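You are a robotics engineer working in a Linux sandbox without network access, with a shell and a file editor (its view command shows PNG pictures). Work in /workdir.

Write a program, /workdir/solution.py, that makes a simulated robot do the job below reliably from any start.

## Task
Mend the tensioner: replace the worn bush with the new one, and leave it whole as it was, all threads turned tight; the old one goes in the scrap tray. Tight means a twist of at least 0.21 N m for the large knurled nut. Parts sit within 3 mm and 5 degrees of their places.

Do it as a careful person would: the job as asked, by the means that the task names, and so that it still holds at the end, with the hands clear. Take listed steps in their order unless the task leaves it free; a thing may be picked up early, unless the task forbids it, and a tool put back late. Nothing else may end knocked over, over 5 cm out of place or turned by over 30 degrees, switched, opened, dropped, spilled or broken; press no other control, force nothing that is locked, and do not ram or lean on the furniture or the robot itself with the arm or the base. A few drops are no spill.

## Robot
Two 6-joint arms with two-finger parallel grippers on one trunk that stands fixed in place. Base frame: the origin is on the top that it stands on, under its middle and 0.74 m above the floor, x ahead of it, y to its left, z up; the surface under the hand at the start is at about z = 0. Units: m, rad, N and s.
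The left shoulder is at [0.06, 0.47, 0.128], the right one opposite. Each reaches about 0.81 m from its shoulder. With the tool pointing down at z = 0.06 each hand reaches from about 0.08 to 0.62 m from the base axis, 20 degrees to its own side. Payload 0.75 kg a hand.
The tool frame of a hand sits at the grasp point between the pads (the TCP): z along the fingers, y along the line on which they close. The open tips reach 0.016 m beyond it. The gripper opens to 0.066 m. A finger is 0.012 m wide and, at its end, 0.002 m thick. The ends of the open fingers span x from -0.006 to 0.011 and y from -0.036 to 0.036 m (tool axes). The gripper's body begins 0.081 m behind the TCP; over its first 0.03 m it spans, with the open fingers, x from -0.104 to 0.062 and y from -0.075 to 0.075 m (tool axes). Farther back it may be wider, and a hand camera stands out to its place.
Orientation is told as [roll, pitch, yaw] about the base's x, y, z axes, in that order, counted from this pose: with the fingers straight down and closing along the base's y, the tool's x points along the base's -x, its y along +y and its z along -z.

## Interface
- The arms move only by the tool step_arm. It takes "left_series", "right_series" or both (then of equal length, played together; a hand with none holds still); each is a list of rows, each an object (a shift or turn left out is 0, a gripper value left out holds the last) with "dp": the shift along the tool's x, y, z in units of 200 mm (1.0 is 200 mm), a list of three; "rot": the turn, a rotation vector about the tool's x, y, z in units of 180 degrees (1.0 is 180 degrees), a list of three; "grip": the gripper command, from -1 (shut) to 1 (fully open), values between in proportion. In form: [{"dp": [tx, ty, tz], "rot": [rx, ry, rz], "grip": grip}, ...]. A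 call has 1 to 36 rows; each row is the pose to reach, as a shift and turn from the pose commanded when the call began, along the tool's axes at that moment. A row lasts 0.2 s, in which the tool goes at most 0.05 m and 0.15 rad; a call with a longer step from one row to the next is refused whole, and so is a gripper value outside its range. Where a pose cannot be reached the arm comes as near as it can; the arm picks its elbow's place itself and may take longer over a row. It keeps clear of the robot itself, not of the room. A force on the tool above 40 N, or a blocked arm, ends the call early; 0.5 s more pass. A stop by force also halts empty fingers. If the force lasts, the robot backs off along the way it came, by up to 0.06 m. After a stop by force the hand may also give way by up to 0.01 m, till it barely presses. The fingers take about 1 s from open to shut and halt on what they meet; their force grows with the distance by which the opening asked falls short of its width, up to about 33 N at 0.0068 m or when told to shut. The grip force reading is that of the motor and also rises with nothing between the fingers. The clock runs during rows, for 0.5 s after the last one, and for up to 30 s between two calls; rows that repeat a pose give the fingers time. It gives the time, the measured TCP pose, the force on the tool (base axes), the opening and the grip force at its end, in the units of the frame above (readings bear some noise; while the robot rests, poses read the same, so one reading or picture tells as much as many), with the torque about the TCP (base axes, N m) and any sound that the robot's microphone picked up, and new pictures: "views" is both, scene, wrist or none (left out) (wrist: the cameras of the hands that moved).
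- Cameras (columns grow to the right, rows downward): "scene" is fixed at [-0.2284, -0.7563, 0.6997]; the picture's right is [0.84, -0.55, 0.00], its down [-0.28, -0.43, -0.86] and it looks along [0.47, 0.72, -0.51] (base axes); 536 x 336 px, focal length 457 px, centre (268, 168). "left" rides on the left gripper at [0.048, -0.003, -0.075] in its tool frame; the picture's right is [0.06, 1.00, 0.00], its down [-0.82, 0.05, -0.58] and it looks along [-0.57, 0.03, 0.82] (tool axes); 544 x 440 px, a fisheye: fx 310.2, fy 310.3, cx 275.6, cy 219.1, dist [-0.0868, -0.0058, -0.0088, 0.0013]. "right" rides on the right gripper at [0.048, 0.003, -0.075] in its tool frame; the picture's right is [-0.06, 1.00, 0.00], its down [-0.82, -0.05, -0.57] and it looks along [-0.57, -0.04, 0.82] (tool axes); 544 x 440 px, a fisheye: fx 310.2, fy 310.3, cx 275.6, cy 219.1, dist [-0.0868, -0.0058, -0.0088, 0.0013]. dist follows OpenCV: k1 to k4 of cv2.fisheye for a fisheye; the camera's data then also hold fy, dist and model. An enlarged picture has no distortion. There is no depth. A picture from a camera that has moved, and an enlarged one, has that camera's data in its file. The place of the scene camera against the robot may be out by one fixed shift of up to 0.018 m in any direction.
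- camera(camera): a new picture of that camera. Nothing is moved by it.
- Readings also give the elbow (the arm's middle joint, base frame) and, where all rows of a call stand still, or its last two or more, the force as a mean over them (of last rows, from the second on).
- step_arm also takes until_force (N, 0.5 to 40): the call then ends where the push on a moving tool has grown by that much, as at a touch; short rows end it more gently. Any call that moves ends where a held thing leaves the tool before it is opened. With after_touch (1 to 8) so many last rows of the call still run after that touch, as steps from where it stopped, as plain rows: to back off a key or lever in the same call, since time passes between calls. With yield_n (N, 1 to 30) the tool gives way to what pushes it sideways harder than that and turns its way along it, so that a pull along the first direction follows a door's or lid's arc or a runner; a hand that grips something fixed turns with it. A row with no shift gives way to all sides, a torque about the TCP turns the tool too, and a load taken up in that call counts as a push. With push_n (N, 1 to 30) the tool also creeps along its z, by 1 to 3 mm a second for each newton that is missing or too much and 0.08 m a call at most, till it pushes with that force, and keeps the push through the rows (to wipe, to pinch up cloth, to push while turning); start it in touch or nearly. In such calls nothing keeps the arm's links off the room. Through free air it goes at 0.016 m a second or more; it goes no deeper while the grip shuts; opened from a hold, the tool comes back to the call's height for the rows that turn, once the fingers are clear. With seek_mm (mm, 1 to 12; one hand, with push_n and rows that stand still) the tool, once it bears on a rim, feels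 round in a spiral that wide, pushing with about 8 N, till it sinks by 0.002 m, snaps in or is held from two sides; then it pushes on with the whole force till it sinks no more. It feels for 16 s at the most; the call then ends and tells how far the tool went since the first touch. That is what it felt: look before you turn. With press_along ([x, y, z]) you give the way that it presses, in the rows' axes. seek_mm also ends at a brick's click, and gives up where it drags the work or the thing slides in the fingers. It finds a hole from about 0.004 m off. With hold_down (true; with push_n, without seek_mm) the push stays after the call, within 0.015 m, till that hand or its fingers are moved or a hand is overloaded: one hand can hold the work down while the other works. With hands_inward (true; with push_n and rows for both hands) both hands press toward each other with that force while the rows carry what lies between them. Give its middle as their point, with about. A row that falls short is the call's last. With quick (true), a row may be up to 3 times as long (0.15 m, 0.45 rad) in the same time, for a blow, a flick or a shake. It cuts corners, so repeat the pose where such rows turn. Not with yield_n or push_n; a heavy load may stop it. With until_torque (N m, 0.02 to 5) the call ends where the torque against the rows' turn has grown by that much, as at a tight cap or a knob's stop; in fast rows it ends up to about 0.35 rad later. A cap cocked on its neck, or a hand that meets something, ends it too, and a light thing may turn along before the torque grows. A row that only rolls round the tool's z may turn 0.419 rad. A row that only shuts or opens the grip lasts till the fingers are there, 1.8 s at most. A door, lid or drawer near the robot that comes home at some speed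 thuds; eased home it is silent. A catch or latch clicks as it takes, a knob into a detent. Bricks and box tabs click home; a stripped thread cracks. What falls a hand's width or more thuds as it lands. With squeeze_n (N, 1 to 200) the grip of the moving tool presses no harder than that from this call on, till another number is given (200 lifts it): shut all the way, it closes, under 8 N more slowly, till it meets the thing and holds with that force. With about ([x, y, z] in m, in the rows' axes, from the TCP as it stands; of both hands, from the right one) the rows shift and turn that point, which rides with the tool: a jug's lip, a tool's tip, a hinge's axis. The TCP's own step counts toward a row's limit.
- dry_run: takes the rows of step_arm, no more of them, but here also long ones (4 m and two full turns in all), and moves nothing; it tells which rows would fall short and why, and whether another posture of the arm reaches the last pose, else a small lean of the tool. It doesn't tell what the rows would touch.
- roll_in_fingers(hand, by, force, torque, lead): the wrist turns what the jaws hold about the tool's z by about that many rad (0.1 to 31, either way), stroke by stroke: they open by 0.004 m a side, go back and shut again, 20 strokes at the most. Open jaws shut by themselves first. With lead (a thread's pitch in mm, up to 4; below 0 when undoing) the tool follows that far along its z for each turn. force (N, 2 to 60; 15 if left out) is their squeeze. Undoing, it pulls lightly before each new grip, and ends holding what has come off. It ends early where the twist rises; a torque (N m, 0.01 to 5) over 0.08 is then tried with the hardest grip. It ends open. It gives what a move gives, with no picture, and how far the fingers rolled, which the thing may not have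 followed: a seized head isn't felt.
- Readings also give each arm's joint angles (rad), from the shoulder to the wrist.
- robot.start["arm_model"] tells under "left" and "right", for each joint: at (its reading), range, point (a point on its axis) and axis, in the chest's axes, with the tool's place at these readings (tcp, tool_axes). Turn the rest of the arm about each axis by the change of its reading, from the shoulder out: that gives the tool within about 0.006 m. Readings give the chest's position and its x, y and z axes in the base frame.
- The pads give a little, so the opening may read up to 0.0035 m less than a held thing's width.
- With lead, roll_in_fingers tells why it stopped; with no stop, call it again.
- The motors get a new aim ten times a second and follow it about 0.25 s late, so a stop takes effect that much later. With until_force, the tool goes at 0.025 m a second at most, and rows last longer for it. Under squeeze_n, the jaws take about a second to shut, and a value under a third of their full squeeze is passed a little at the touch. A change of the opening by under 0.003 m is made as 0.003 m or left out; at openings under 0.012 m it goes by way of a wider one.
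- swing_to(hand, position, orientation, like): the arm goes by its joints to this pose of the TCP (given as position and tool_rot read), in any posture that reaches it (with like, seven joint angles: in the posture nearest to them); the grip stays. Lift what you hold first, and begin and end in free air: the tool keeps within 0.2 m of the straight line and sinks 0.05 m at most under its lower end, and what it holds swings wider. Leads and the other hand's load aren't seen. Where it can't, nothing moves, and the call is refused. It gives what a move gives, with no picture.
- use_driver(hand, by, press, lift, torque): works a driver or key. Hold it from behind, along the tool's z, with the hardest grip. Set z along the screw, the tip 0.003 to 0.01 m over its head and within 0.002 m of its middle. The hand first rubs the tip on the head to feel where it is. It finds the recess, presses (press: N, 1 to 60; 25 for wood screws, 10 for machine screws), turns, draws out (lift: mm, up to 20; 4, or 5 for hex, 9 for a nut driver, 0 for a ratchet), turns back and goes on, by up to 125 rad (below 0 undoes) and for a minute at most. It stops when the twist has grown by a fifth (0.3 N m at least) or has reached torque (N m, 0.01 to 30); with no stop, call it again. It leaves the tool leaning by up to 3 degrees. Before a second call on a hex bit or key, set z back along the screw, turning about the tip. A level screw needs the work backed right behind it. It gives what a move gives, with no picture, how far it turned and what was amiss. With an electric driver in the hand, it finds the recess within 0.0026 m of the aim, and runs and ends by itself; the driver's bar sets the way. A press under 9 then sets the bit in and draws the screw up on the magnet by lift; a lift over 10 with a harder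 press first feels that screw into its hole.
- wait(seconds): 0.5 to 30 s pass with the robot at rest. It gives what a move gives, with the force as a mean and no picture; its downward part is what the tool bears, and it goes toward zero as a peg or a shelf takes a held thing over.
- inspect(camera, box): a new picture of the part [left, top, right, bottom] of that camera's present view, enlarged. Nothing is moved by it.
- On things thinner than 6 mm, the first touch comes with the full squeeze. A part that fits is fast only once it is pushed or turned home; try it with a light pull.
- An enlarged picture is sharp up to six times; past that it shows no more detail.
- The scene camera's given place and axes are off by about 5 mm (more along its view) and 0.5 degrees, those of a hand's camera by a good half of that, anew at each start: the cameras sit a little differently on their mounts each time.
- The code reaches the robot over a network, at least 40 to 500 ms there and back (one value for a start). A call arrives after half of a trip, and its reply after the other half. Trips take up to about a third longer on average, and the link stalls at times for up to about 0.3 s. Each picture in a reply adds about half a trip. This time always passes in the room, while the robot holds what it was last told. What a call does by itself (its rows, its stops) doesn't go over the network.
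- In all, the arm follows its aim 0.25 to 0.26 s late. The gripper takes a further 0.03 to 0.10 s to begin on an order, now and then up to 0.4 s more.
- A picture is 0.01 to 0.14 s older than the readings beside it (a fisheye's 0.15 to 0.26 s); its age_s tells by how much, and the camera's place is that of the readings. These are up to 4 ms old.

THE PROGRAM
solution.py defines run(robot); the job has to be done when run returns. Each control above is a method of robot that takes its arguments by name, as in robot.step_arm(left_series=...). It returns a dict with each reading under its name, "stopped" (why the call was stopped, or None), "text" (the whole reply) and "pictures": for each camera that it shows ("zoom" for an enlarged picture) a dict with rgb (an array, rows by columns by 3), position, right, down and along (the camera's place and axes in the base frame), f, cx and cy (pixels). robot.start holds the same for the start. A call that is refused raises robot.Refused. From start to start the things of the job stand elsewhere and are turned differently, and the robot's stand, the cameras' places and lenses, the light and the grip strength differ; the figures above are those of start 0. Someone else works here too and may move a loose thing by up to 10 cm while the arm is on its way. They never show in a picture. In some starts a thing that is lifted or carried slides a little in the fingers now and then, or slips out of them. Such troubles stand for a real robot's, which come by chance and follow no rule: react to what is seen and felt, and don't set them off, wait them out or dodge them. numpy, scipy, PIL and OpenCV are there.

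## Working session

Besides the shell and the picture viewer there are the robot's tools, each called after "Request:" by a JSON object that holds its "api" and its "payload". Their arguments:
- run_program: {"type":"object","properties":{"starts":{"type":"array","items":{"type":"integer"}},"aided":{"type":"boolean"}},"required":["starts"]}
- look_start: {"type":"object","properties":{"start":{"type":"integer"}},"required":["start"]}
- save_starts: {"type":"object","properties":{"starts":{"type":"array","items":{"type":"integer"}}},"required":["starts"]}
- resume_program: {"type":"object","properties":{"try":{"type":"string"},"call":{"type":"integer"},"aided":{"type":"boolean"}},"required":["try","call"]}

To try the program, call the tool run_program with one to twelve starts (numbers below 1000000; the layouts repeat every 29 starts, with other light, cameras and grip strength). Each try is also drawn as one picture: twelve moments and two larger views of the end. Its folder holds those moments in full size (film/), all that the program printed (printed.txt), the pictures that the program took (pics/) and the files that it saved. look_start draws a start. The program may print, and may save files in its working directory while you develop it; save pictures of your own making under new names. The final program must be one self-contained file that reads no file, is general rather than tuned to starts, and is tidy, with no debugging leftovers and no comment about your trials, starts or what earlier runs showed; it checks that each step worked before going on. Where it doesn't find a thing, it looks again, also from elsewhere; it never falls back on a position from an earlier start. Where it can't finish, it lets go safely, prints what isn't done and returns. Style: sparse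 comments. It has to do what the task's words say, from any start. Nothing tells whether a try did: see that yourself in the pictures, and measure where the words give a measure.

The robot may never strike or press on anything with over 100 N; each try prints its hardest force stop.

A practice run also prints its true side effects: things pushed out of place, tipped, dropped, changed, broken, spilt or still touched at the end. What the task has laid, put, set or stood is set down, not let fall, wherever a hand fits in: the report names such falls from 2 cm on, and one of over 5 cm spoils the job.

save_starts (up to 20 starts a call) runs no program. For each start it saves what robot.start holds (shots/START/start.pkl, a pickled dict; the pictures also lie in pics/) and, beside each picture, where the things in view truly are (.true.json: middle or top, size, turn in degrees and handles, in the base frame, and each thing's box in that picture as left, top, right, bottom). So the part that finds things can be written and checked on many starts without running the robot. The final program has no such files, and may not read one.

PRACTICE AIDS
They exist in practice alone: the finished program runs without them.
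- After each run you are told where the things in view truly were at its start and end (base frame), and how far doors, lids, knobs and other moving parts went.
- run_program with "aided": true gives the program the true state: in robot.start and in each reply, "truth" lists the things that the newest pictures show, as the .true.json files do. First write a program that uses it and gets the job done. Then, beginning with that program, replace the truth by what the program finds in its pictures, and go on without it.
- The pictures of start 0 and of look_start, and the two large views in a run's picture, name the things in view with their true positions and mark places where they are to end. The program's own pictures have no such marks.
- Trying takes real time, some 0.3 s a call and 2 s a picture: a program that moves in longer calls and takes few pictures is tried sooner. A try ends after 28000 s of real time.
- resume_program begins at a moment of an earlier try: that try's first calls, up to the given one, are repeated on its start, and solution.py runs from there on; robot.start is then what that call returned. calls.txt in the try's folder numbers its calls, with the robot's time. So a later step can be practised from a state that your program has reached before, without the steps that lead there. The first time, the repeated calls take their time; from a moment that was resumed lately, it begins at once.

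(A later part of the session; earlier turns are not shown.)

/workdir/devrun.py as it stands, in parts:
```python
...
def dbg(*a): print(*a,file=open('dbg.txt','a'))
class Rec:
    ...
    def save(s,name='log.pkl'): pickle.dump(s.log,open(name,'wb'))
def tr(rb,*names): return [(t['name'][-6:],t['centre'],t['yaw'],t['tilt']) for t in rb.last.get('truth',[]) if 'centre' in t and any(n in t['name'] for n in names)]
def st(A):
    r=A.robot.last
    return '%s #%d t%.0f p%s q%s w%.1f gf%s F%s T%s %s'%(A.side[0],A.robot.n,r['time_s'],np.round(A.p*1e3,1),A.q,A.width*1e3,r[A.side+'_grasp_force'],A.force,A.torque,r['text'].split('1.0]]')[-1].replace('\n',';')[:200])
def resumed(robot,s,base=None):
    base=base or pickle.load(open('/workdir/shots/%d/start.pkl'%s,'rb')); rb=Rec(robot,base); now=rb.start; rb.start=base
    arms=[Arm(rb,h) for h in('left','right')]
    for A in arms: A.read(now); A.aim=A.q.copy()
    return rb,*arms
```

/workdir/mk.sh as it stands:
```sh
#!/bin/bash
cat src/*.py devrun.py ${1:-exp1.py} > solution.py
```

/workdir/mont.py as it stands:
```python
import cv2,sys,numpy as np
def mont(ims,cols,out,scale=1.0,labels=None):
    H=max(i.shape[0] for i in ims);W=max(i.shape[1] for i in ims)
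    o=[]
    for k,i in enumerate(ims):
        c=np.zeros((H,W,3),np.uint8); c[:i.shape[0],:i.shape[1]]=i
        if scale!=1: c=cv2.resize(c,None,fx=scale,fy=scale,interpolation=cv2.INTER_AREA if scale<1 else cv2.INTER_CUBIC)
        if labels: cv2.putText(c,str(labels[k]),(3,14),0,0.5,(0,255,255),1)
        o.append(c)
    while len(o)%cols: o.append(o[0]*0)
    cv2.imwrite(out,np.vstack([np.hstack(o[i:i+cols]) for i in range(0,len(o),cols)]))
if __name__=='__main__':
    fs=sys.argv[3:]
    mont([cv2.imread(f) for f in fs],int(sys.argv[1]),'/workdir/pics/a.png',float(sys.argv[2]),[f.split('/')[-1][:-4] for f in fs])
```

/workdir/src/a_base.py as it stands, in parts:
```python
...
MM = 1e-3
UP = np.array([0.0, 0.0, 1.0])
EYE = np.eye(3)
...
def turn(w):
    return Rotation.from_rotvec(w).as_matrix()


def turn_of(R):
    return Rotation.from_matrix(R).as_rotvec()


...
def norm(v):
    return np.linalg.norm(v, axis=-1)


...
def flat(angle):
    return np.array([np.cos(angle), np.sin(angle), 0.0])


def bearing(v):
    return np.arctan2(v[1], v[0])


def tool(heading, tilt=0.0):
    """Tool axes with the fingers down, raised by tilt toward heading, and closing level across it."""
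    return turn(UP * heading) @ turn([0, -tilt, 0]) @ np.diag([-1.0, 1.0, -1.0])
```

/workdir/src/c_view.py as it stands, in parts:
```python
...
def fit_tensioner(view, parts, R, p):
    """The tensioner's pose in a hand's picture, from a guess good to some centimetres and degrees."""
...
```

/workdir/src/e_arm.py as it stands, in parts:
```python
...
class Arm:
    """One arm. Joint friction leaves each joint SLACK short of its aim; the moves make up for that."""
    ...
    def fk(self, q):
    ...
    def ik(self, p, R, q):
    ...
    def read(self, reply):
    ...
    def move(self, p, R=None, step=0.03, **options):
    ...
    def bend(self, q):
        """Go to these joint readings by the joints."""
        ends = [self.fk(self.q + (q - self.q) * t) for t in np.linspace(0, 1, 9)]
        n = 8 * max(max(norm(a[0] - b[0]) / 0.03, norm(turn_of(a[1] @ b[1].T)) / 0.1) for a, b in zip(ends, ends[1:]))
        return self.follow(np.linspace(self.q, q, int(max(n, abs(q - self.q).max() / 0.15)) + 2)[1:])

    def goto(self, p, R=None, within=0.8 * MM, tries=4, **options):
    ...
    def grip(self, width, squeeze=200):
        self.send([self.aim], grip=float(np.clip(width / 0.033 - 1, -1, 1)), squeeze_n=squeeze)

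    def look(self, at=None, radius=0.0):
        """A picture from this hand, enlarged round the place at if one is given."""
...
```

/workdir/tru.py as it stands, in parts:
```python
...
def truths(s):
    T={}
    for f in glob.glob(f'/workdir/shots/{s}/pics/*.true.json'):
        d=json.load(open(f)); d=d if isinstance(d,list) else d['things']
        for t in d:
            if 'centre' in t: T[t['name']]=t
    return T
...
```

```bash
cd /workdir; cat runs/013_start14/dbg.txt | cut -c1-260 | tail -60; sed -n '/^def run/,$p' runs/013_start14/solution.py; tail -12 runs/010_start14/printed.txt | cut -c1-600
```

```text
at True [-0.35  0.45  0.24] [-0.07  0.03 -0.25] l #9 t159 p[240.8 128.3  68.3] q[ 0.77  0.05  2.4  -1.55 -0.63  0.93] w65.6 gf0.0 F[ 0.6 -1.9 -5. ] T[ 0.12 -0.12  0.06] 
see left 10 [-0.1   0.36 -3.46] [-18.7    0.43   1.84] 0.43
at True [ 0.86 -0.76  0.75] [ 0.15 -0.18 -0.02] l #14 t163 p[244.5 127.   62.1] q[ 0.76  0.09  2.39 -1.54 -0.65  0.9 ] w65.6 gf0.1 F[ 0.2 -0.9 -6.1] T[ 0.   -0.02  0.05] 
at True [ 0.05  0.2  -1.12] [0.05 0.21 0.01] l #15 t164 p[241.8  98.   56.3] q[ 0.84  0.15  2.33 -1.47 -0.6   0.9 ] w65.6 gf0.0 F[-3.   5.   2.3] T[-0.12  0.02 -0.22] 
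see left 16 [-0.12  0.21 -3.51] [-16.6    0.88   1.61] 0.41
l #17 t166 p[243.4  98.1  56.4] q[ 0.84  0.15  2.33 -1.47 -0.6   0.9 ] w57.2 gf32.6 F[-2.6  9.4  5.8] T[-0.21  0.23 -0.09] 
at True [-0.1  -0.68 -2.02] [-0.06 -0.11  0.17] r #22 t174 p[259.9  26.5 137.4] q[ 1.08  0.29  1.62  0.46  0.7  -0.77] w46.0 gf0.1 F[-3.5 -7.5  0.1] T[-0.04  0.09  0.08] 
see right 23 [ 0.79  0.93 -0.93] [ 0.21 -4.56 -1.84] 0.5
at True [ 0.09 -0.46 -0.96] [-0.07  0.15  0.14] r #26 t178 p[260.6  56.5  91.2] q[ 1.11  0.43  1.57  0.52  0.6  -0.8 ] w46.0 gf0.0 F[ 3.7  9.7 -3. ] T[ 0.01 -0.09  0.  ] 
see right 27 [-1.17  1.18 -1.25] [ 0.85 -3.32 -1.51] 0.5
at True [-0.21 -0.43 -0.18] [-0.15 -0.15  0.01] r #28 t179 p[260.7  63.9  74.2] q[ 1.12  0.48  1.53  0.46  0.6  -0.74] w46.0 gf0.0 F[-3.7 -8.1  0.7] T[ 0.    0.05 -0.03] 
at True [-0.13  0.46  0.23] [0.03 0.   0.05] r #30 t182 p[261.1  84.7  68.2] q[ 1.14  0.55  1.44  0.44  0.62 -0.7 ] w46.0 gf0.0 F[ 4.2  9.2 -0.1] T[-0.19  0.07  0.06] 
see right 31 [-1.51  1.34 -1.52] [ 1.18 -3.01 -1.52] 0.52
r #32 t183 p[260.4  84.9  68.2] q[ 1.14  0.55  1.44  0.46  0.62 -0.71] w30.8 gf32.7 F[ 4.5 10.1 -0.5] T[-0.19 -0.06  0.04] 
r #34 t184 p[260.3  85.2  68.4] q[ 1.14  0.55  1.44  0.46  0.62 -0.71] w30.8 gf32.7 F[  0.8   5.6 -10.3] T[ 0.26 -0.22 -0.13] 
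      [243.76  97.6   56.36] [-3.6  5.5  5. ]
r #35 t185 p[260.5  84.6  69. ] q[ 1.14  0.55  1.43  0.44  0.63 -0.7 ] w30.8 gf33.2 F[ -0.9   4.4 -13.1] T[ 0.34 -0.13 -0.09] 
      [243.65  97.58  56.33] [-5.1  8.4  5.1]
[('pulley', [0.26, 0.09, 0.037], -89.0, 0), ('n bush', [0.26, 0.09, 0.043], -89.0, 0)]
r #37 t186 p[260.5  84.   69.4] q[ 1.14  0.55  1.43  0.43  0.64 -0.69] w30.8 gf33.0 F[  0.7   5.6 -13.2] T[ 0.33 -0.15 -0.05] 
      [243.44  97.53  56.45] [-3.9  7.9  6.5]
r #38 t187 p[260.5  83.5  70.2] q[ 1.14  0.55  1.43  0.43  0.65 -0.69] w30.8 gf33.0 F[  2.4   9.1 -15.6] T[ 0.27 -0.16 -0.1 ] 
      [243.6   97.58  56.47] [-3.7  8.9  7. ]
[('pulley', [0.26, 0.09, 0.037], -89.0, 0), ('n bush', [0.26, 0.09, 0.043], -89.0, 0)]
r #40 t188 p[260.3  83.2  70.7] q[ 1.14  0.55  1.42  0.42  0.66 -0.68] w30.4 gf33.0 F[  4.1  11.3 -19. ] T[ 0.3  -0.12 -0.1 ] 
      [243.47  97.53  56.46] [-3.7  8.7  6. ]
r #41 t189 p[260.2  82.5  72.3] q[ 1.14  0.55  1.42  0.42  0.67 -0.67] w30.4 gf33.0 F[  3.   10.5 -20.4] T[ 0.28 -0.1  -0.11] 
      [243.43  97.51  56.49] [-3.4  8.3  6.5]
[('pulley', [0.26, 0.09, 0.037], -90.0, 0), ('n bush', [0.26, 0.09, 0.043], -89.0, 1)]
STOP 43 stopped in row 2 (right hand): the held thing left the tool; the commanded pose is now the measured one
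r #43 t191 p[260.6  85.4  92.7] q[ 1.14  0.52  1.4   0.41  0.69 -0.65] w9.6 gf32.6 F[ 0.9  0.4 -0.2] T[0.09 0.26 0.11] ;stopped in row 2 (right hand): the held thing left the tool; the commanded pose is now the measured one
      [243.85  97.83  56.4 ] [-2.   0.2 -0.1]
r #44 t192 p[260.4  85.2  92.8] q[ 1.14  0.52  1.39  0.4   0.69 -0.65] w9.6 gf32.9 F[ -0.9   3.8 -19.9] T[ 0.58 -0.11 -0.08] 
      [243.62  97.87  56.44] [-2.   2.   0.2]
[('pulley', [0.26, 0.09, 0.037], -89.0, 0), ('n bush', [0.26, 0.09, 0.043], -89.0, 1)]
r #46 t193 p[260.5  85.4  92.7] q[ 1.14  0.53  1.39  0.39  0.7  -0.64] w9.6 gf33.1 F[ -0.3   7.1 -23.6] T[ 0.59 -0.14 -0.12] 
      [243.6   97.91  56.47] [-1.9  1.   0.2]
r #47 t194 p[260.4  85.4  92.8] q[ 1.14  0.53  1.38  0.39  0.71 -0.63] w9.6 gf32.9 F[  1.1   9.7 -26.6] T[ 0.66 -0.15 -0.13] 
      [243.6  97.9  56.5] [-2.3  1.6  0.2]
[('pulley', [0.26, 0.09, 0.037], -89.0, 0), ('n bush', [0.26, 0.09, 0.043], -89.0, 1)]
r #49 t195 p[260.5  85.6  92.6] q[ 1.14  0.53  1.38  0.39  0.71 -0.63] w9.6 gf32.4 F[  1.7  12.6 -30.3] T[ 0.59 -0.19 -0.16] 
      [243.47  97.86  56.5 ] [-1.5  1.9 -0.4]
STOP 50 stopped in row 2 (right hand): the force on the tool passed its limit at 54 N (the readings are from after the stop); the commanded pose is now the measured one
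r #50 t196 p[260.6  85.4  92.8] q[ 1.14  0.53  1.38  0.39  0.72 -0.63] w9.6 gf32.9 F[-0.3  0.7  2.4] T[-0.18 -0.29 -0.17] ;stops so far: 1, the hardest at 54 N;stopped in row 2 (right hand): the force on the tool passed its limit at 54 N (the readings are from
      [243.63  97.75  56.41] [-1.   1.2  0.5]
[('pulley', [0.26, 0.09, 0.037], -89.0, 0), ('n bush', [0.26, 0.09, 0.043], -89.0, 0)]
STOP 52 stopped in row 2 (right hand): the force on the tool passed its limit at 48 N (the readings are from after the stop); the commanded pose is now the measured one
r #52 t197 p[260.5  85.3  92.8] q[ 1.14  0.53  1.38  0.38  0.72 -0.63] w9.6 gf32.6 F[ 0.1  0.  -0.4] T[-0.19 -0.28 -0.11] ;stops so far: 2, the hardest at 54 N;stopped in row 2 (right hand): the force on the tool passed its limit at 48 N (the readings are from
      [243.63  97.75  56.41] [-1.4 -0.7 -0.2]
STOP 53 stopped in row 3 (right hand): the force on the tool passed its limit at 54 N (the readings are from after the stop); the commanded pose is now the measured one
r #53 t198 p[260.6  85.4  92.8] q[ 1.14  0.54  1.36  0.37  0.74 -0.62] w9.6 gf32.8 F[0.7 1.9 4.1] T[-0.3  -0.21 -0.11] ;stops so far: 3, the hardest at 54 N;stopped in row 3 (right hand): the force on the tool passed its limit at 54 N (the readings are from af
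      [243.53  97.69  56.47] [-0.9  1.  -0.4]
[('pulley', [0.26, 0.09, 0.037], -89.0, 0), ('n bush', [0.26, 0.09, 0.043], -89.0, 0)]
STOP 55 stopped in row 3 (right hand): the force on the tool passed its limit at 41 N (the readings are from after the stop); the commanded pose is now the measured one
r #55 t200 p[260.8  85.4  92.8] q[ 1.14  0.54  1.36  0.37  0.74 -0.62] w9.6 gf32.8 F[-0.6 -1.  -0.1] T[-0.15 -0.31 -0.18] ;stops so far: 4, the hardest at 54 N;stopped in row 3 (right hand): the force on the tool passed its limit at 41 N (the readings are from
      [243.59  97.72  56.41] [ 0.5  1.2 -0.4]
STOP 56 stopped in row 3 (right hand): the force on the tool passed its limit at 56 N (the readings are from after the stop); the commanded pose is now the measured one
r #56 t201 p[260.6  85.5  93.2] q[ 1.14  0.54  1.35  0.37  0.75 -0.62] w9.6 gf33.4 F[-1.  -0.1  0.8] T[-0.21 -0.3  -0.16] ;stops so far: 5, the hardest at 56 N;stopped in row 3 (right hand): the force on the tool passed its limit at 56 N (the readings are from
      [243.59  97.72  56.41] [-0.3 -0.5  0.3]
[('pulley', [0.26, 0.09, 0.037], -89.0, 0), ('n bush', [0.26, 0.09, 0.043], -89.0, 0)]
def run(robot):
  rb,L,Rt=resumed(robot,14)
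  try:
    c=np.array([0.26,0.09,0]); site={'left':(EYE,c),'right':(EYE,c)}
    def see(A,parts,z=0.04,rad=0.075):
        v=A.look(); R,p,sc=fit_tensioner(v,parts,*site[A.side]); site[A.side]=(R,p)
        dbg('see',A.side,rb.n,np.degrees(turn_of(R)),(p+R[:,2]*0.05-c-UP*0.05)*1e3,round(sc,2)); assert sc>0.38
    def at(A,x,Rw,**k):
        R,p=site[A.side]; ok=A.goto(p+R@x,R@Rw,**k); dbg('at',ok,(A.p-p-R@x)*1e3,np.degrees(turn_of(A.R@(R@Rw).T)),st(A)); assert ok
    see(L,1)
    CORNER=np.array([0.0085,0,0.016])
    TL=tool(-np.pi/2,np.radians(52)); xl=UP*0.039-TL@CORNER
    TR=tool(np.pi/2,np.radians(37)); xr=UP*0.0515-TR@CORNER
    L.goto(c+[-0.02,0.08,0.15],tool(-1.2),tries=1); L.grip(0.066)
    q=L.ik(c+xl+[0,0.06,0.07],TL,np.array([1.1,0,1.5,0,-0.5,0])); dbg(q)
    L.bend(q); dbg(st(L))
    see(L,1); at(L,xl+[0,0.05,0.04],TL,tries=2); see(L,1)
    at(L,xl+[0,0.03,0.012],TL); see(L,1)
    at(L,xl+[0,0.03,0.004],TL); at(L,xl,TL,step=0.01,tries=2); see(L,1); L.grip(0); dbg(st(L)); L.look()
    Rt.goto(np.array([0.25,-0.15,0.2]),tool(1.2),tries=1); Rt.grip(0.046)
    at(Rt,xr+[0,-0.06,0.07],TR,tries=2); see(Rt,1)
    at(Rt,xr+[0,-0.025,0.025],TR); see(Rt,1)
    at(Rt,xr+[0,-0.02,0.006],TR); at(Rt,xr,TR,step=0.01,tries=2); see(Rt,1); Rt.grip(0); dbg(st(Rt))
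    rb.inspect(camera='scene',box=[150,160,300,260])
    R,p=site['right']; p0=Rt.p.copy(); R0=Rt.R.copy()
    for i in range(1,17):
        Rt.move(p0+R[:,2]*0.004*i,R0,free=False); L.read(rb.last); dbg(st(Rt)); dbg('     ',L.p*1e3,L.force)
        if i%2==0: rb.inspect(camera='scene',box=[190,190,270,250]); dbg(tr(rb,'worn','pulley'))
    Rt.look(); L.look(); L.look(L.p,0.05); Rt.look(Rt.p,0.03)
  finally: rb.save()
```

```bash
cd /workdir; cat tru.py; cat an9.py | head -60; python3 -c "
from tru import *
import numpy as np
for s in range(29):
    T=truths(s)
    print(s, {k[-8:]:(np.round(np.array(v.get('centre',v.get('top'))[:2])*1e3).astype(int).tolist(), v.get('yaw')) for k,v in T.items() if any(n in k for n in('new','tray','leaflet','pulley'))})
" 2>&1 | cut -c1-220
```

```text
import json,glob
def truths(s):
    T={}
    for f in glob.glob(f'/workdir/shots/{s}/pics/*.true.json'):
        d=json.load(open(f)); d=d if isinstance(d,list) else d['things']
        for t in d:
            if 'centre' in t: T[t['name']]=t
    return T
if __name__=='__main__':
  for s in range(29):
    T=truths(s); print(s,[ (n[:6],T[n]['centre'][:2],T[n]['yaw']) for n in ('jockey pulley','new bush','scrap tray','leaflet') if n in T])
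from armlib import *
from scipy.spatial import cKDTree
import itertools
class D: pass
rb=D(); rb.start=pickle.load(open('shots/14/start.pkl','rb')); rb.last=dict(rb.start); As={h:Arm(rb,h) for h in('left','right')}
def box(x0,x1,y0,y1,z0,z1,d=9):
    g=[np.linspace(a,b,max(2,int(abs(b-a)/d)+1)) for a,b in((x0,x1),(y0,y1),(z0,z1))]
    P=np.stack(np.meshgrid(*g),-1).reshape(-1,3); k=((P==[x0,y0,z0])|(P==[x1,y1,z1])).any(1); return P[k]*1e-3
def hand(w):
    F=[]
    for z in np.linspace(-10,-75,8):
        t=min((16-z)/71,1)
        for s in(-1,1): F.append(box(-2-20*t,9+19*t,s*w/2,s*(w/2+2+23*t),z,z+.01))
    return np.vstack(F+[box(-25,30,-75,75,-108,-75),box(36,62,-12,12,-90,-65),box(-104,-60,-22,22,-145,-110),box(-80,-60,-22,22,-110,-100),box(-60,-20,-15,15,-145,-120),box(-25,25,-28,28,-240,-108)])
def pose(az,tilt,flip):
    a=np.array([np.cos(az),np.sin(az),0]); z=np.sin(tilt)*a-np.cos(tilt)*UP; x=-(np.cos(tilt)*a+np.sin(tilt)*UP)*(-1 if flip else 1)
    return np.column_stack([x,np.cross(z,x),z])
def aik(A,p,R):
    w=p-R[:,2]*0.2197-A.pt[1]; az=np.arctan2(w[1],w[0])
    d=np.linalg.norm(w)
    if d>0.6: return None
    q=A.ik(A.pt[1]+w-UP*0.2197,rpy([0,0,az]),np.array([-az,0.2,1.2,0,1.7,0]))
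    # forearm direction
    J=A.fk(q)[2]; f=J[3:,3]; y=J[3:,4]; z=R[:,2]
    q5=np.arccos(np.clip(abs(f@z),0,1))
    n=np.cross(f*np.sign(f@w),z); n/=np.linalg.norm(n); q4=np.arctan2(np.cross(y,n)@f,y@n); q7=np.arctan2(np.cross(n,R[:,1])@-z,n@R[:,1])
    return q5,q4,q7,d
Cs=[np.array([x,y,0]) for x,y in((.06,.09),(.11,-.01),(.11,.09),(.16,.09),(.21,.04),(.26,.09),(.26,-.01),(.31,.04),(.31,.09))]
def env(P,c):
    ax=np.column_stack([-0.3*np.maximum(P[:,2]-0.07,0),0*P[:,0]]); m=np.linalg.norm(P[:,:2]-ax,axis=1)-np.where(P[:,2]<0.09,0.045,0.022)
    l=min((0.12+0.5*P[:,2]-(P[:,:2]-c[:2])@[np.cos(a),np.sin(a)]).min() for a in(-.3,0,.3))
    return m.min(),l
cand={}
for h,w,z,azs in(('left',58,0.036,range(-140,-20,10)),('right',44,0.0515,range(40,140,10))):
    H=hand(w); cand[h]=[]
    for az,t,f in itertools.product(azs,range(20,71,5),(0,1)):
        R=pose(np.radians(az),np.radians(t),f); p=UP*z-R@[(-0.002 if f else 0.0085),0,0.016]; P=H@R.T+p
        low=P[np.linalg.norm(P[:,:2],axis=1)>0.05][:,2].min()
        K=[aik(As[h],c+p,R) for c in Cs]
        if any(k is None for k in K) or low<0.04: continue
        K=np.array(K); E=np.array([env(P+c,c) for c in Cs])
        if np.degrees(K[:,0].min())>17 and abs(K[:,2]).max()<2.85 and E.min()>0.012: cand[h].append((az,t,f,P,np.degrees(K[:,0].min()),np.degrees(abs(K[:,1]).max()),abs(K[:,2]).max(),K[:,3].max(),low,*E.min(0)))
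    print(h,len(cand[h]))
    for c in cand[h]: print(c[:3],np.round(c[4:],3))
out=[]
for l in cand['left']:
    T=cKDTree(l[3])
    for r in cand['right']: out.append((min(T.query(r[3]+UP*dz)[0].min() for dz in(0,0.02,0.04,0.07)),l[:3],r[:3]))
out.sort(reverse=True)
for o in out[:40]: print(o)
0 {'y pulley': ([160, 90], -90.0), 'new bush': ([75, 152], -11.0), 'leaflet': ([462, 148], -77.0)}
1 {'y pulley': ([260, 90], -90.0), 'new bush': ([364, 68], 170.0), 'rap tray': ([298, -141], -80.0), 'leaflet': ([569, 176], -95.0)}
2 {'y pulley': ([260, 90], -90.0), 'new bush': ([135, -63], 81.0), 'rap tray': ([278, -234], -118.0), 'leaflet': ([516, 9], -88.0)}
3 {'y pulley': ([110, 40], -90.0), 'new bush': ([57, -79], -170.0), 'leaflet': ([432, -54], -78.0), 'rap tray': ([177, -247], -55.0)}
4 {'y pulley': ([110, 40], -90.0), 'new bush': ([116, -85], 50.0), 'leaflet': ([385, -73], -107.0), 'rap tray': ([52, -225], 135.0)}
5 {'y pulley': ([260, 90], -90.0), 'new bush': ([285, -107], -45.0), 'leaflet': ([475, -5], -92.0), 'rap tray': ([173, -105], -92.0)}
6 {'y pulley': ([210, 40], -90.0), 'new bush': ([152, -78], -100.0), 'rap tray': ([352, -51], -100.0), 'leaflet': ([549, 35], -89.0)}
7 {'y pulley': ([260, 90], -90.0), 'new bush': ([181, 78], -148.0), 'rap tray': ([330, -186], -60.0), 'leaflet': ([577, 202], -76.0)}
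8 {'y pulley': ([260, 90], -90.0), 'new bush': ([140, 11], 70.0), 'leaflet': ([505, 47], -93.0), 'rap tray': ([274, -201], -120.0)}
9 {'y pulley': ([160, 90], -90.0), 'new bush': ([75, 115], -34.0), 'rap tray': ([260, -106], -61.0), 'leaflet': ([496, 40], -96.0)}
10 {'y pulley': ([260, 40], -90.0), 'new bush': ([375, 28], 125.0), 'leaflet': ([520, 94], -91.0), 'rap tray': ([246, -242], -97.0)}
11 {'y pulley': ([110, -10], -90.0), 'new bush': ([59, -97], 48.0)}
12 {'y pulley': ([260, -10], -90.0), 'new bush': ([343, 25], -92.0), 'rap tray': ([353, -314], -106.0), 'leaflet': ([592, -23], -100.0)}
13 {'y pulley': ([110, 90], -90.0), 'new bush': ([190, 52], 89.0), 'leaflet': ([337, 61], -89.0)}
14 {'y pulley': ([260, 90], -90.0), 'new bush': ([161, 98], 56.0), 'rap tray': ([233, -179], -55.0), 'leaflet': ([518, 124], -78.0)}
15 {'y pulley': ([210, 90], -90.0), 'new bush': ([294, 91], -85.0), 'rap tray': ([299, -107], -75.0), 'leaflet': ([459, 218], -99.0)}
16 {'y pulley': ([210, 40], -90.0), 'new bush': ([129, -14], -30.0), 'rap tray': ([337, -186], -86.0), 'leaflet': ([542, -63], -97.0)}
17 {'y pulley': ([210, 40], -90.0), 'new bush': ([193, -93], 25.0), 'rap tray': ([328, -223], -102.0), 'leaflet': ([560, 2], -93.0)}
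18 {'y pulley': ([260, 90], -90.0), 'new bush': ([171, 81], 155.0), 'rap tray': ([325, -154], -92.0), 'leaflet': ([571, 76], -79.0)}
19 {'y pulley': ([260, 90], -90.0), 'new bush': ([341, 122], -171.0), 'rap tray': ([340, -149], -121.0), 'leaflet': ([584, 48], -88.0)}
20 {'y pulley': ([160, 90], -90.0), 'new bush': ([275, 74], 26.0), 'leaflet': ([426, 80], -86.0)}
21 {'y pulley': ([260, 40], -90.0), 'new bush': ([373, -11], 19.0), 'rap tray': ([223, -259], -53.0), 'leaflet': ([556, -49], -104.0)}
22 {'y pulley': ([260, 90], -90.0), 'new bush': ([159, 9], 75.0), 'leaflet': ([497, 194], -78.0), 'rap tray': ([280, -209], -126.0)}
23 {'y pulley': ([210, 40], -90.0), 'new bush': ([264, -72], -10.0), 'leaflet': ([478, -73], -99.0), 'rap tray': ([74, -158], -67.0)}
24 {'y pulley': ([60, 90], -90.0), 'new bush': ([130, -27], -111.0), 'leaflet': ([399, 38], -89.0), 'rap tray': ([115, -177], -72.0)}
25 {'y pulley': ([260, 90], -90.0), 'new bush': ([361, 22], -32.0), 'leaflet': ([513, -47], -91.0), 'rap tray': ([180, -73], -70.0)}
26 {'y pulley': ([160, 90], -90.0), 'new bush': ([300, 106], -79.0), 'rap tray': ([279, -80], 49.0), 'leaflet': ([503, 48], -87.0)}
27 {'y pulley': ([260, 90], -90.0), 'new bush': ([218, -39], -139.0), 'rap tray': ([365, -216], -112.0), 'leaflet': ([555, 161], -82.0)}
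28 {'y pulley': ([310, 40], -90.0), 'new bush': ([179, -50], 35.0), 'rap tray': ([360, -124], 85.0), 'leaflet': ([626, 7], -86.0)}
```

```bash
cd /workdir
cat > an10.py <<'E'
from dev import *
class D: pass
rb=D(); rb.start=pickle.load(open('shots/14/start.pkl','rb'))
L,Rt=Arm(rb,'left'),Arm(rb,'right')
print(Rt.range.T, Rt.q0, Rt.points, Rt.axes)
C=np.array([0.0085,0,0.016])
for c in [(60,90),(110,-10),(110,40),(160,90),(210,40),(260,-10),(260,90),(310,40)]:
    c=np.r_[c,0]*MM; az=bearing(c-Rt.shoulder)
    for dh in(-30,0,20,40):
        T=tool(az+np.radians(dh),np.radians(67)); p=c+UP*0.04-T@C
        q=Rt.ik(p,T,np.array([az,0.3,1.9,0,-0.8,0]))
        print(c[:2]*1e3,round(np.degrees(az)),dh,q,round(norm(Rt.fk(q)[0]-p)*1e3,1))
E
python3 an10.py
```

```text
[[-3.05 -1.82  0.03 -3.05 -1.83 -3.05]
 [ 3.05  1.22  3.11  3.05  2.2   3.05]] [0.95 0.59 0.64 0.   1.93 0.95] [[ 0.06 -0.47  0.08]
 [ 0.06 -0.47  0.13]
 [ 0.18 -0.29  0.34]
 [ 0.29 -0.14  0.41]
 [ 0.35 -0.06  0.45]
 [ 0.35 -0.07  0.34]] [[ 0.    0.    1.  ]
 [-0.82  0.58  0.  ]
 [-0.82  0.58  0.  ]
 [ 0.55  0.77  0.34]
 [-0.82  0.58  0.  ]
 [-0.01 -0.01 -1.  ]]
[60. 90.] 90 -30 [ 1.82  0.53  1.88  1.22 -0.75 -0.75] 0.0
[60. 90.] 90 0 [ 1.57  0.45  2.05 -0.   -0.52 -0.  ] 0.0
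[60. 90.] 90 20 [ 1.39  0.49  1.97 -0.89 -0.63  0.56] 0.0
[60. 90.] 90 40 [ 1.27  0.59  1.76 -1.47 -0.89  0.87] 0.0
[110. -10.] 84 -30 [ 1.78  0.34  2.27  1.13 -0.87 -0.52] 0.0
[110. -10.] 84 0 [ 1.46  0.26  2.42 -0.   -0.72 -0.  ] 0.0
[110. -10.] 84 20 [ 1.23  0.3   2.35 -0.8  -0.79  0.38] 0.0
[110. -10.] 84 40 [ 1.08  0.4   2.16 -1.4  -0.97  0.64] 0.0
[110.  40.] 84 -30 [ 1.75  0.44  2.08  1.16 -0.8  -0.63] 0.0
[110.  40.] 84 0 [ 1.47  0.36  2.24 -0.   -0.62 -0.  ] 0.0
[110.  40.] 84 20 [ 1.27  0.39  2.16 -0.83 -0.71  0.46] 0.0
[110.  40.] 84 40 [ 1.14  0.49  1.97 -1.42 -0.92  0.75] 0.0
[160.  90.] 80 -30 [ 1.63  0.55  1.84  1.23 -0.74 -0.77] 0.0
[160.  90.] 80 0 [ 1.39  0.47  2.01 -0.   -0.51 -0.  ] 0.0
[160.  90.] 80 20 [ 1.22  0.51  1.93 -0.91 -0.62  0.58] 0.0
[160.  90.] 80 40 [ 1.1   0.61  1.72 -1.48 -0.88  0.9 ] 0.0
[210.  40.] 74 -30 [ 1.55  0.47  2.    1.18 -0.78 -0.67] 0.0
[210.  40.] 74 0 [ 1.28  0.39  2.16 -0.   -0.58 -0.  ] 0.0
[210.  40.] 74 20 [ 1.09  0.43  2.09 -0.85 -0.68  0.5 ] 0.0
[210.  40.] 74 40 [ 0.97  0.53  1.89 -1.44 -0.91  0.8 ] 0.0
[260. -10.] 66 -30 [ 1.45  0.41  2.12  1.15 -0.82 -0.6 ] 0.0
[260. -10.] 66 0 [ 1.16  0.34  2.28 -0.   -0.64 -0.  ] 0.0
[260. -10.] 66 20 [ 0.95  0.37  2.21 -0.82 -0.72  0.44] 0.0
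[260. -10.] 66 40 [ 0.82  0.47  2.01 -1.41 -0.93  0.72] 0.0
[260.  90.] 70 -30 [ 1.45  0.61  1.73  1.28 -0.71 -0.85] 0.0
[260.  90.] 70 0 [ 1.23  0.52  1.9  -0.   -0.45 -0.  ] 0.0
[260.  90.] 70 20 [ 1.07  0.56  1.82 -0.96 -0.58  0.66] 0.0
[260.  90.] 70 40 [ 0.95  0.67  1.6  -1.52 -0.87  0.98] 0.0
[310.  40.] 64 -30 [ 1.35  0.55  1.85  1.23 -0.74 -0.77] 0.0
[310.  40.] 64 0 [ 1.11  0.47  2.01 -0.   -0.51 -0.  ] 0.0
[310.  40.] 64 20 [ 0.94  0.5   1.94 -0.91 -0.62  0.58] 0.0
[310.  40.] 64 40 [ 0.82  0.61  1.73 -1.48 -0.88  0.9 ] 0.0
```

```bash
cd /workdir; cat > exp1.py <<'E'
def run(robot):
  rb,L,Rt=resumed(robot,14)
  try:
    c=np.array([0.26,0.09,0]); site={'left':(EYE,c),'right':(EYE,c)}
    def see(A,parts):
        v=A.look(); R,p,sc=fit_tensioner(v,parts,*site[A.side]); site[A.side]=(R,p)
        dbg('see',A.side,rb.n,np.degrees(turn_of(R)),(p+R[:,2]*0.05-c-UP*0.05)*1e3,round(sc,2)); assert sc>0.33
    def at(A,x,Rw,**k):
        R,p=site[A.side]; ok=A.goto(p+R@x,R@Rw,**k); dbg('at',ok,(A.p-p-R@x)*1e3,np.degrees(turn_of(A.R@(R@Rw).T)),st(A)); assert ok
    TIP=np.array([0.0033,0,0.016])
    az=bearing(c-Rt.shoulder); back=-flat(az)
    TR=tool(az,np.radians(67)); xr=UP*0.0425-TR@TIP-back*0.003
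    TL=tool(az,np.radians(-15)); xl=UP*0.0522-TL@TIP
    L.goto(c+[0,0.03,0.15],L.R,tries=1); L.grip(0.046)
    q=L.ik(c+xl+[0,0.04,0.07],TL,np.r_[L.q[:5],-2.3]); dbg(q); L.bend(q); dbg(st(L)); see(L,1)
    Rt.goto(c+back*0.2+UP*0.2,tool(az),tries=1)
    q=Rt.ik(c+xr+back*0.08+UP*0.08,TR,np.array([az,0.3,1.9,0,-0.6,0])); dbg(q); Rt.bend(q); dbg(st(Rt))
    see(Rt,1); at(Rt,xr+back*0.06+UP*0.04,TR,tries=2); see(Rt,1)
    at(Rt,xr+back*0.035+UP*0.008,TR); see(Rt,1)
    at(Rt,xr+back*0.03,TR); at(Rt,xr,TR,step=0.01,tries=2); see(Rt,1); Rt.grip(0); dbg(st(Rt)); Rt.look()
    at(L,xl+[0,0,0.05],TL); see(L,1); at(L,xl+[0,0,0.02],TL); see(L,1)
    at(L,xl+[0,0,0.004],TL);at(L,xl,TL,tries=2); see(L,1); L.grip(0); dbg(st(L))
    Rt.look(Rt.p+UP*0.01,0.035); rb.camera(camera='scene')
    dbg('READY',rb.n)
    R,p=site['left']; p0=L.p.copy(); R0=L.R.copy(); pr=Rt.p.copy(); Rr=Rt.R.copy()
    for i in range(1,9):
        if i<5: Rt.move(pr,Rr,free=False,push=-site['right'][0][:,2]*4*i)
        s=L.move(p0,R0,free=False,push=R[:,2]*4*i); Rt.read(rb.last); dbg(4*i,st(L)); dbg('     ',Rt.p*1e3,Rt.force)
        Rt.look(Rt.p+UP*0.01,0.035); dbg(tr(rb,'worn','pulley'))
        if s or L.width<0.029: break
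        p0=p0+R[:,2]*((L.p-p0)@R[:,2])
        if L.p[2]>0.085: break
  finally: rb.save()
E
./mk.sh; sed -n 120,128p runs/010_start14/calls.txt
```

```text
120 140.7 s step_arm
121 142.7 s step_arm
122 143.7 s step_arm
123 144.6 s step_arm
124 145.6 s step_arm
125 145.7 s camera
126 145.8 s inspect
127 145.9 s inspect
128 147.7 s step_arm
```

Request:
{"api": "resume_program", "payload": {"try": "runs/010_start14", "call": 124, "aided": true}}

```text
start 14: the program crashed; ended at 178 s after 25 calls; force stops 0; side effects: jockey wheel is still touched; picture: runs/015_start14/film.png
truly, at the start (base frame, m): jockey pulley middle [0.26, 0.09, 0.037], turned -90.0 degrees; new bush middle [0.161, 0.098, 0.017], turned 56.0 degrees; steel end collar middle [0.26, 0.09, 0.065], turned -90.0 degrees; large knurled nut middle [0.26, 0.09, 0.077], turned -90.0 degrees; worn bush middle [0.26, 0.09, 0.043], turned -90.0 degrees; scrap tray top [0.233, -0.179, 0.004], turned -55.0 degrees; scrap tray middle [0.233, -0.179, 0.015], turned -55.0 degrees; leaflet middle [0.518, 0.124, 0.133], turned -78.0 degrees; axle grease tin middle [0.65, 0.56, 0.035], turned -5.0 degrees
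truly, at the end (base frame, m): jockey pulley middle [0.26, 0.09, 0.037], turned -90.0 degrees; new bush middle [0.161, 0.098, 0.017], turned 56.0 degrees; steel end collar middle [0.203, 0.232, 0.005], turned -90.0 degrees; large knurled nut middle [0.278, 0.216, 0.007], turned 119.0 degrees; worn bush middle [0.26, 0.09, 0.043], turned -90.0 degrees; scrap tray top [0.233, -0.179, 0.004], turned -55.0 degrees; leaflet middle [0.518, 0.124, 0.133], turned -78.0 degrees; scrap tray middle [0.233, -0.179, 0.015], turned -55.0 degrees
Traceback (most recent call last):
  File "solution.py", line 501, in run
    at(L,xl+[0,0,0.05],TL); see(L,1); at(L,xl+[0,0,0.02],TL); see(L,1)
    ~~^^^^^^^^^^^^^^^^^^^^
  File "solution.py", line 489, in at
    R,p=site[A.side]; ok=A.goto(p+R@x,R@Rw,**k); dbg('at',ok,(A.p-p-R@x)*1e3,np.degrees(turn_of(A.R@(R@Rw).T)),st(A)); assert ok
                                                                                                                              ^^
AssertionError
```

```bash
cd /workdir; cut -c1-260 runs/015_start14/dbg.txt; ls runs/015_start14/pics; python3 mont.py 3 0.9 runs/015_start14/pics/*.png
```

```text
[ 0.91  0.05  1.84  0.25  1.12 -4.24]
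l #4 t155 p[259.1 133.2 140.6] q[ 0.96  0.07  1.79  0.17  1.17 -3.06] w47.6 gf0.0 F[ 2.4 -3.3 -2.9] T[-0.15 -0.04  0.07] 
see left 5 [-1.28 -1.9  -1.15] [ 1.38 -5.71 -0.48] 0.57
[ 1.23  0.15  2.18 -0.   -0.36 -0.  ]
r #7 t162 p[232.6   4.4 132.2] q[ 1.22  0.14  2.18  0.02 -0.34 -0.02] w66.0 gf0.0 F[1.4 0.3 3.7] T[-0.21  0.08  0.01] 
see right 8 [0.35 1.07 0.92] [ 0.8  -3.08 -4.36] 0.5
at True [-0.21  0.74 -0.16] [-0.14 -0.04 -0.05] r #9 t164 p[238.7  20.7  87.3] q[ 1.21  0.3   2.14 -0.09 -0.47  0.08] w66.0 gf0.2 F[-3.7 -5.3  2.7] T[-0.2   0.09 -0.04] 
see right 10 [0.35 1.76 0.07] [ 2.45 -2.34 -3.63] 0.42
at True [ 0.04 -0.2  -0.32] [-0.15 -0.1   0.14] r #14 t168 p[247.5  44.6  56. ] q[ 1.21  0.44  2.05 -0.06 -0.51  0.07] w66.0 gf0.1 F[ 4.   7.5 -5.5] T[-0.09  0.01 -0.01] 
see right 15 [-0.4   1.33  0.63] [ 3.23 -0.77 -4.25] 0.37
at True [-0.22 -0.22  1.2 ] [ 0.42  0.33 -0.35] r #16 t170 p[249.9  50.8  49.3] q[ 1.21  0.47  2.02 -0.07 -0.51  0.07] w66.0 gf0.1 F[-2.6 -6.1  3. ] T[ 0.1   0.03 -0.05] 
at True [ 0.29 -0.2   0.53] [ 0.07  0.03 -0.05] r #18 t172 p[260.2  79.2  48.2] q[ 1.21  0.54  1.89 -0.08 -0.44  0.08] w66.0 gf0.3 F[-1.7 -7.9  3. ] T[ 0.21 -0.12  0.05] 
see right 19 [-0.56  1.67 -0.49] [ 3.18 -1.52 -3.07] 0.37
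r #20 t174 p[259.4  79.7  48.4] q[ 1.21  0.54  1.89 -0.07 -0.44  0.07] w57.6 gf32.6 F[-1.3 -5.8  2.6] T[ 0.2  -0.06  0.02] 
at False [-7.1  35.26 26.16] [ 7.38 12.07 60.2 ] l #25 t178 p[254.7 127.9 142.4] q[ 0.99  0.06  1.79  0.13  1.15 -3.06] w47.6 gf0.1 F[-0.2  1.2 -0.5] T[-0.14 -0.08  0.01] 
156_left.json
156_left.png
159_right.json
159_right.png
162_right.json
162_right.png
167_right.json
167_right.png
171_right.json
171_right.png
174_right.json
174_right.png
```

View /workdir/runs/015_start14/film.png

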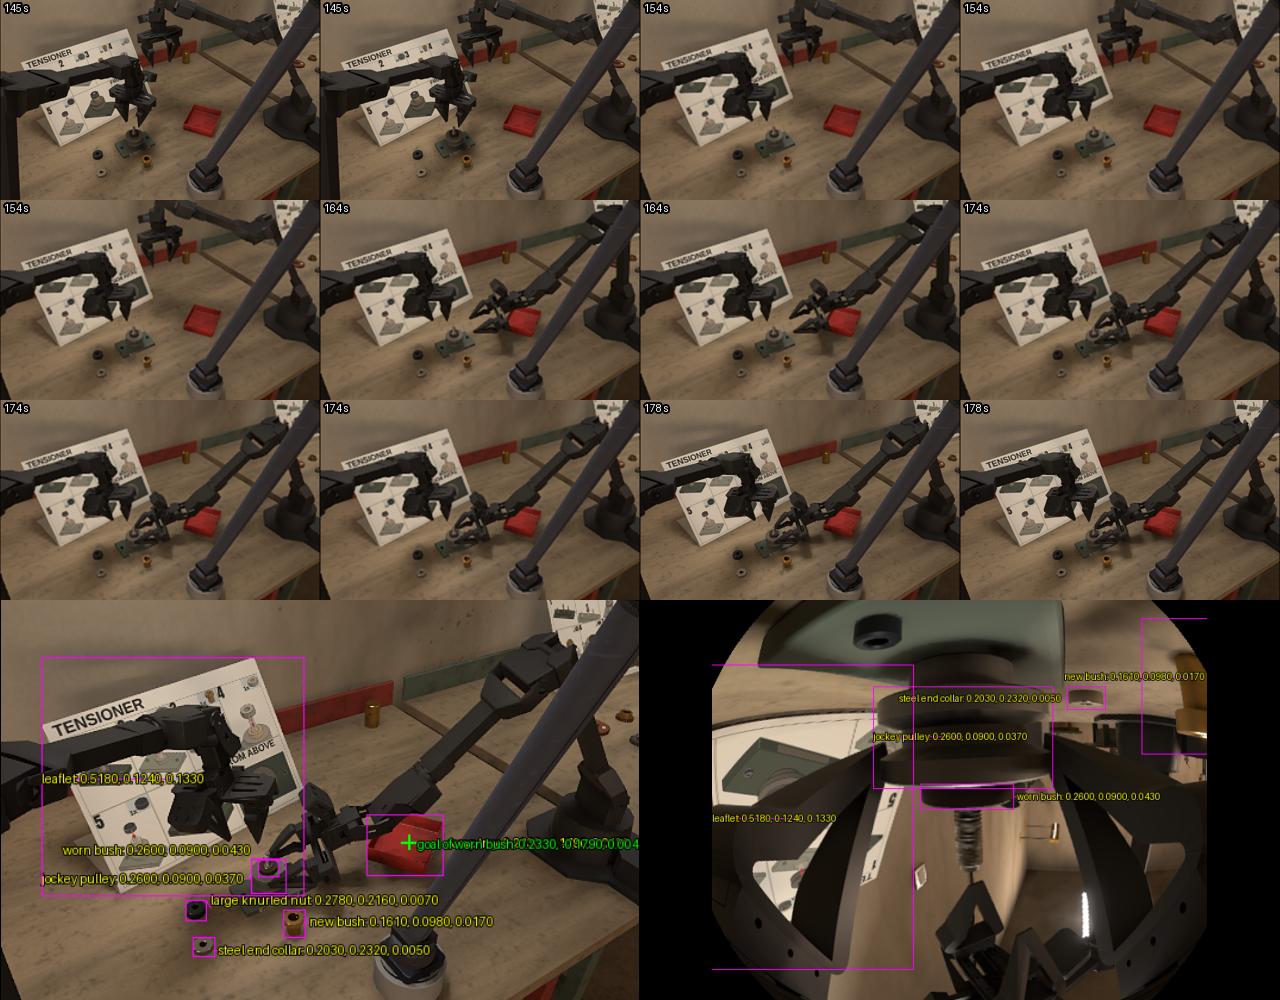

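```bash
cd /workdir; tail -8 runs/015_start14/calls.txt; cat > exp1.py <<'E'
def run(robot):
  rb,L,Rt=resumed(robot,14)
  try:
    c=np.array([0.26,0.09,0]); site={'left':(EYE,c),'right':(turn(np.radians([-0.5,1.6,0])),c)}
    def see(A,parts):
        v=A.look(); R,p,sc=fit_tensioner(v,parts,*site[A.side]); site[A.side]=(R,p)
        dbg('see',A.side,rb.n,np.degrees(turn_of(R)),(p+R[:,2]*0.05-c-UP*0.05)*1e3,round(sc,2)); assert sc>0.33
    def at(A,x,Rw,**k):
        R,p=site[A.side]; ok=A.goto(p+R@x,R@Rw,**k); dbg('at',ok,(A.p-p-R@x)*1e3,np.degrees(turn_of(A.R@(R@Rw).T)),st(A)); assert ok
    TIP=np.array([0.0033,0,0.016])
    az=bearing(c-Rt.shoulder); back=-flat(az)
    TL=tool(az,np.radians(-15)); xl=UP*0.0522-TL@TIP
    q=L.ik(c+xl+[0,0.06,0.08],TL,np.r_[L.q[:5],2.0]); dbg(q); L.bend(q); dbg(st(L)); see(L,1)
    at(L,xl+[0,0,0.05],TL); see(L,1); at(L,xl+[0,0,0.02],TL); see(L,1)
    at(L,xl+[0,0,0.004],TL);at(L,xl,TL,tries=2); see(L,1); L.grip(0); dbg(st(L))
    Rt.look(Rt.p+UP*0.01,0.035); rb.camera(camera='scene')
    dbg('READY',rb.n)
    R,p=site['left']; p0=L.p.copy(); R0=L.R.copy(); pr=Rt.p.copy(); Rr=Rt.R.copy()
    for i in range(1,9):
        if i<5: Rt.move(pr,Rr,free=False,push=-site['right'][0][:,2]*4*i)
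        s=L.move(p0,R0,free=False,push=R[:,2]*4*i); Rt.read(rb.last); dbg(4*i,st(L)); dbg('     ',Rt.p*1e3,Rt.force)
        Rt.look(Rt.p+UP*0.01,0.035); dbg(tr(rb,'worn','pulley'))
        if s or L.width<0.029: break
        p0=p0+R[:,2]*((L.p-p0)@R[:,2])
        if L.p[2]>0.085: break
  finally: rb.save()
E
./mk.sh
```

```text
142 172.2 s step_arm
143 172.2 s camera
144 174.2 s step_arm
145 174.2 s camera
146 175.0 s step_arm
147 176.0 s step_arm
148 177.0 s step_arm
149 177.8 s step_arm
```

Request:
{"api": "resume_program", "payload": {"try": "runs/015_start14", "call": 145, "aided": true}}

```text
start 14: the program ran to its end; ended at 211 s after 37 calls; force stops 0; side effects: jockey wheel is still touched; jockey worn is still touched; picture: runs/016_start14/film.png
truly, at the start (base frame, m): jockey pulley middle [0.26, 0.09, 0.037], turned -90.0 degrees; new bush middle [0.161, 0.098, 0.017], turned 56.0 degrees; steel end collar middle [0.26, 0.09, 0.065], turned -90.0 degrees; large knurled nut middle [0.26, 0.09, 0.077], turned -90.0 degrees; worn bush middle [0.26, 0.09, 0.043], turned -90.0 degrees; scrap tray top [0.233, -0.179, 0.004], turned -55.0 degrees; scrap tray middle [0.233, -0.179, 0.015], turned -55.0 degrees; leaflet middle [0.518, 0.124, 0.133], turned -78.0 degrees; axle grease tin middle [0.65, 0.56, 0.035], turned -5.0 degrees
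truly, at the end (base frame, m): jockey pulley middle [0.26, 0.09, 0.037], turned -89.0 degrees; new bush middle [0.161, 0.098, 0.017], turned 56.0 degrees; steel end collar middle [0.203, 0.232, 0.005], turned -90.0 degrees; large knurled nut middle [0.278, 0.216, 0.007], turned 119.0 degrees; worn bush middle [0.26, 0.09, 0.05], turned -90.0 degrees; scrap tray top [0.233, -0.179, 0.004], turned -55.0 degrees; leaflet middle [0.518, 0.124, 0.133], turned -78.0 degrees; scrap tray middle [0.233, -0.179, 0.015], turned -55.0 degrees
```

```bash
cd /workdir; cut -c1-260 runs/016_start14/dbg.txt; ls runs/016_start14/pics; python3 mont.py 4 0.6 runs/016_start14/pics/*.png
```

```text
[ 0.88 -0.01  1.88  0.25  1.15  2.02]
l #2 t186 p[261.2 158.  148. ] q[ 0.88 -0.02  1.89  0.25  1.14  2.01] w47.6 gf0.0 F[ 4.5 -5.8 -0.8] T[ 0.   -0.08  0.  ] 
see left 3 [-1.61 -1.26 -2.25] [ 2.21 -5.06 -0.13] 0.58
at True [-0.05 -0.63 -0.8 ] [ 0.23 -0.19 -0.16] l #5 t189 p[263.5  93.  115.7] q[0.98 0.17 1.76 0.24 1.04 2.05] w47.6 gf0.1 F[ 4.8 -8.3 -0.9] T[ 0.08  0.   -0.01] 
see left 6 [-1.76 -2.7  -0.96] [ 1.74 -4.8  -0.51] 0.53
at True [ 0.38  0.38 -0.05] [-0.17 -0.16 -0.24] l #9 t192 p[263.   93.6  86.1] q[0.99 0.19 1.84 0.24 0.91 2.06] w47.6 gf0.0 F[ 5.7 -7.8 -1.4] T[ 0.2   0.08 -0.05] 
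see left 10 [-1.97 -2.71 -1.34] [ 0.86 -3.09  0.29] 0.54
at True [ 0.58  0.38 -0.12] [0.16 0.09 0.51] l #12 t195 p[263.1  94.9  70.8] q[0.99 0.22 1.86 0.25 0.87 2.05] w47.6 gf0.1 F[-1.2  1.9  1.8] T[-0.17 -0.05  0.08] 
at True [ 0.26 -0.38  1.08] [0.01 0.11 0.19] l #13 t196 p[263.  94.  68.] q[0.99 0.22 1.86 0.26 0.86 2.04] w47.6 gf0.1 F[1.1 0.2 2.5] T[ 0.22  0.07 -0.06] 
see left 14 [-1.8  -2.72 -1.26] [-0.26 -2.34 -1.26] 0.54
l #15 t197 p[261.5  94.1  67.3] q[0.99 0.22 1.87 0.26 0.86 2.03] w31.2 gf32.5 F[-1.5  3.7  5.4] T[-0.09  0.25 -0.1 ] 
READY 17
4 l #19 t200 p[261.3  94.   67.3] q[0.99 0.22 1.87 0.26 0.86 2.04] w31.2 gf33.0 F[-1.5  3.4  0.9] T[-0.12 -0.15  0.05] 
      [259.7   79.97  48.26] [ -5.  -11.8  11.3]
[('pulley', [0.26, 0.091, 0.037], -90.0, 0), ('n bush', [0.26, 0.09, 0.043], -90.0, 0)]
8 l #22 t202 p[260.9  94.   67.5] q[0.99 0.22 1.87 0.26 0.87 2.03] w31.2 gf32.9 F[  0.   -2.  -10.7] T[ 0.14 -0.21  0.02] 
      [259.12  80.2   48.24] [1.9 3.2 6.3]
[('pulley', [0.26, 0.091, 0.037], -90.0, 0), ('n bush', [0.26, 0.09, 0.043], -90.0, 0)]
12 l #25 t204 p[261.   93.9  67.6] q[0.99 0.22 1.87 0.26 0.87 2.03] w31.2 gf32.8 F[  1.9  -5.2 -16.4] T[-0.04 -0.29  0.05] 
      [259.38  79.66  48.54] [-0.1  0.3 11.6]
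[('pulley', [0.26, 0.09, 0.037], -90.0, 0), ('n bush', [0.26, 0.09, 0.043], -90.0, 0)]
16 l #28 t206 p[261.1  93.7  68.5] q[0.99 0.22 1.86 0.26 0.87 2.03] w31.2 gf32.9 F[  0.   -0.4 -19.8] T[-0.05 -0.12  0.08] 
      [259.27  79.93  47.7 ] [-0.5 -1.  23.3]
[('pulley', [0.26, 0.09, 0.037], -90.0, 0), ('n bush', [0.26, 0.09, 0.043], -90.0, 0)]
20 l #30 t207 p[261.3  93.9  69.4] q[0.99 0.22 1.86 0.26 0.87 2.03] w31.2 gf32.8 F[  3.8  -4.9 -21. ] T[-0.03 -0.36  0.02] 
      [259.49  79.6   47.09] [ 0.1 -4.7 23.1]
[('pulley', [0.26, 0.09, 0.037], -89.0, 0), ('n bush', [0.26, 0.09, 0.045], -90.0, 0)]
24 l #32 t208 p[261.1  93.5  73.1] q[0.99 0.21 1.86 0.25 0.88 2.04] w31.2 gf32.7 F[  0.3   1.8 -23.6] T[-0.02 -0.13  0.08] 
      [259.46  79.51  46.87] [-1.  -3.4 22.8]
[('pulley', [0.26, 0.09, 0.037], -89.0, 0), ('n bush', [0.26, 0.09, 0.048], -90.0, 1)]
28 l #34 t209 p[261.3  93.1  73.8] q[0.99 0.21 1.85 0.25 0.88 2.04] w31.2 gf33.1 F[  5.   -4.8 -25.7] T[ 0.03 -0.24  0.04] 
      [259.47  79.5   46.88] [ 0.1 -5.1 23. ]
[('pulley', [0.26, 0.09, 0.037], -89.0, 0), ('n bush', [0.26, 0.09, 0.049], -90.0, 1)]
32 l #36 t210 p[260.9  93.4  74.7] q[0.99 0.21 1.85 0.25 0.88 2.03] w31.2 gf32.9 F[  5.6  -6.  -26.8] T[ 0.05 -0.22  0.03] 
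      [259.46  79.49  46.83] [-1.  -3.3 23. ]
[('pulley', [0.26, 0.09, 0.037], -89.0, 0), ('n bush', [0.26, 0.09, 0.05], -90.0, 1)]
175_right.json
175_right.png
179_left.json
179_left.png
182_left.json
182_left.png
186_left.json
186_left.png
190_left.json
190_left.png
193_zoom.json
193_zoom.png
194_scene.json
194_scene.png
197_zoom.json
197_zoom.png
200_zoom.json
200_zoom.png
203_zoom.json
203_zoom.png
206_zoom.json
206_zoom.png
208_zoom.json
208_zoom.png
211_zoom.json
211_zoom.png
213_zoom.json
213_zoom.png
215_zoom.json
215_zoom.png
```

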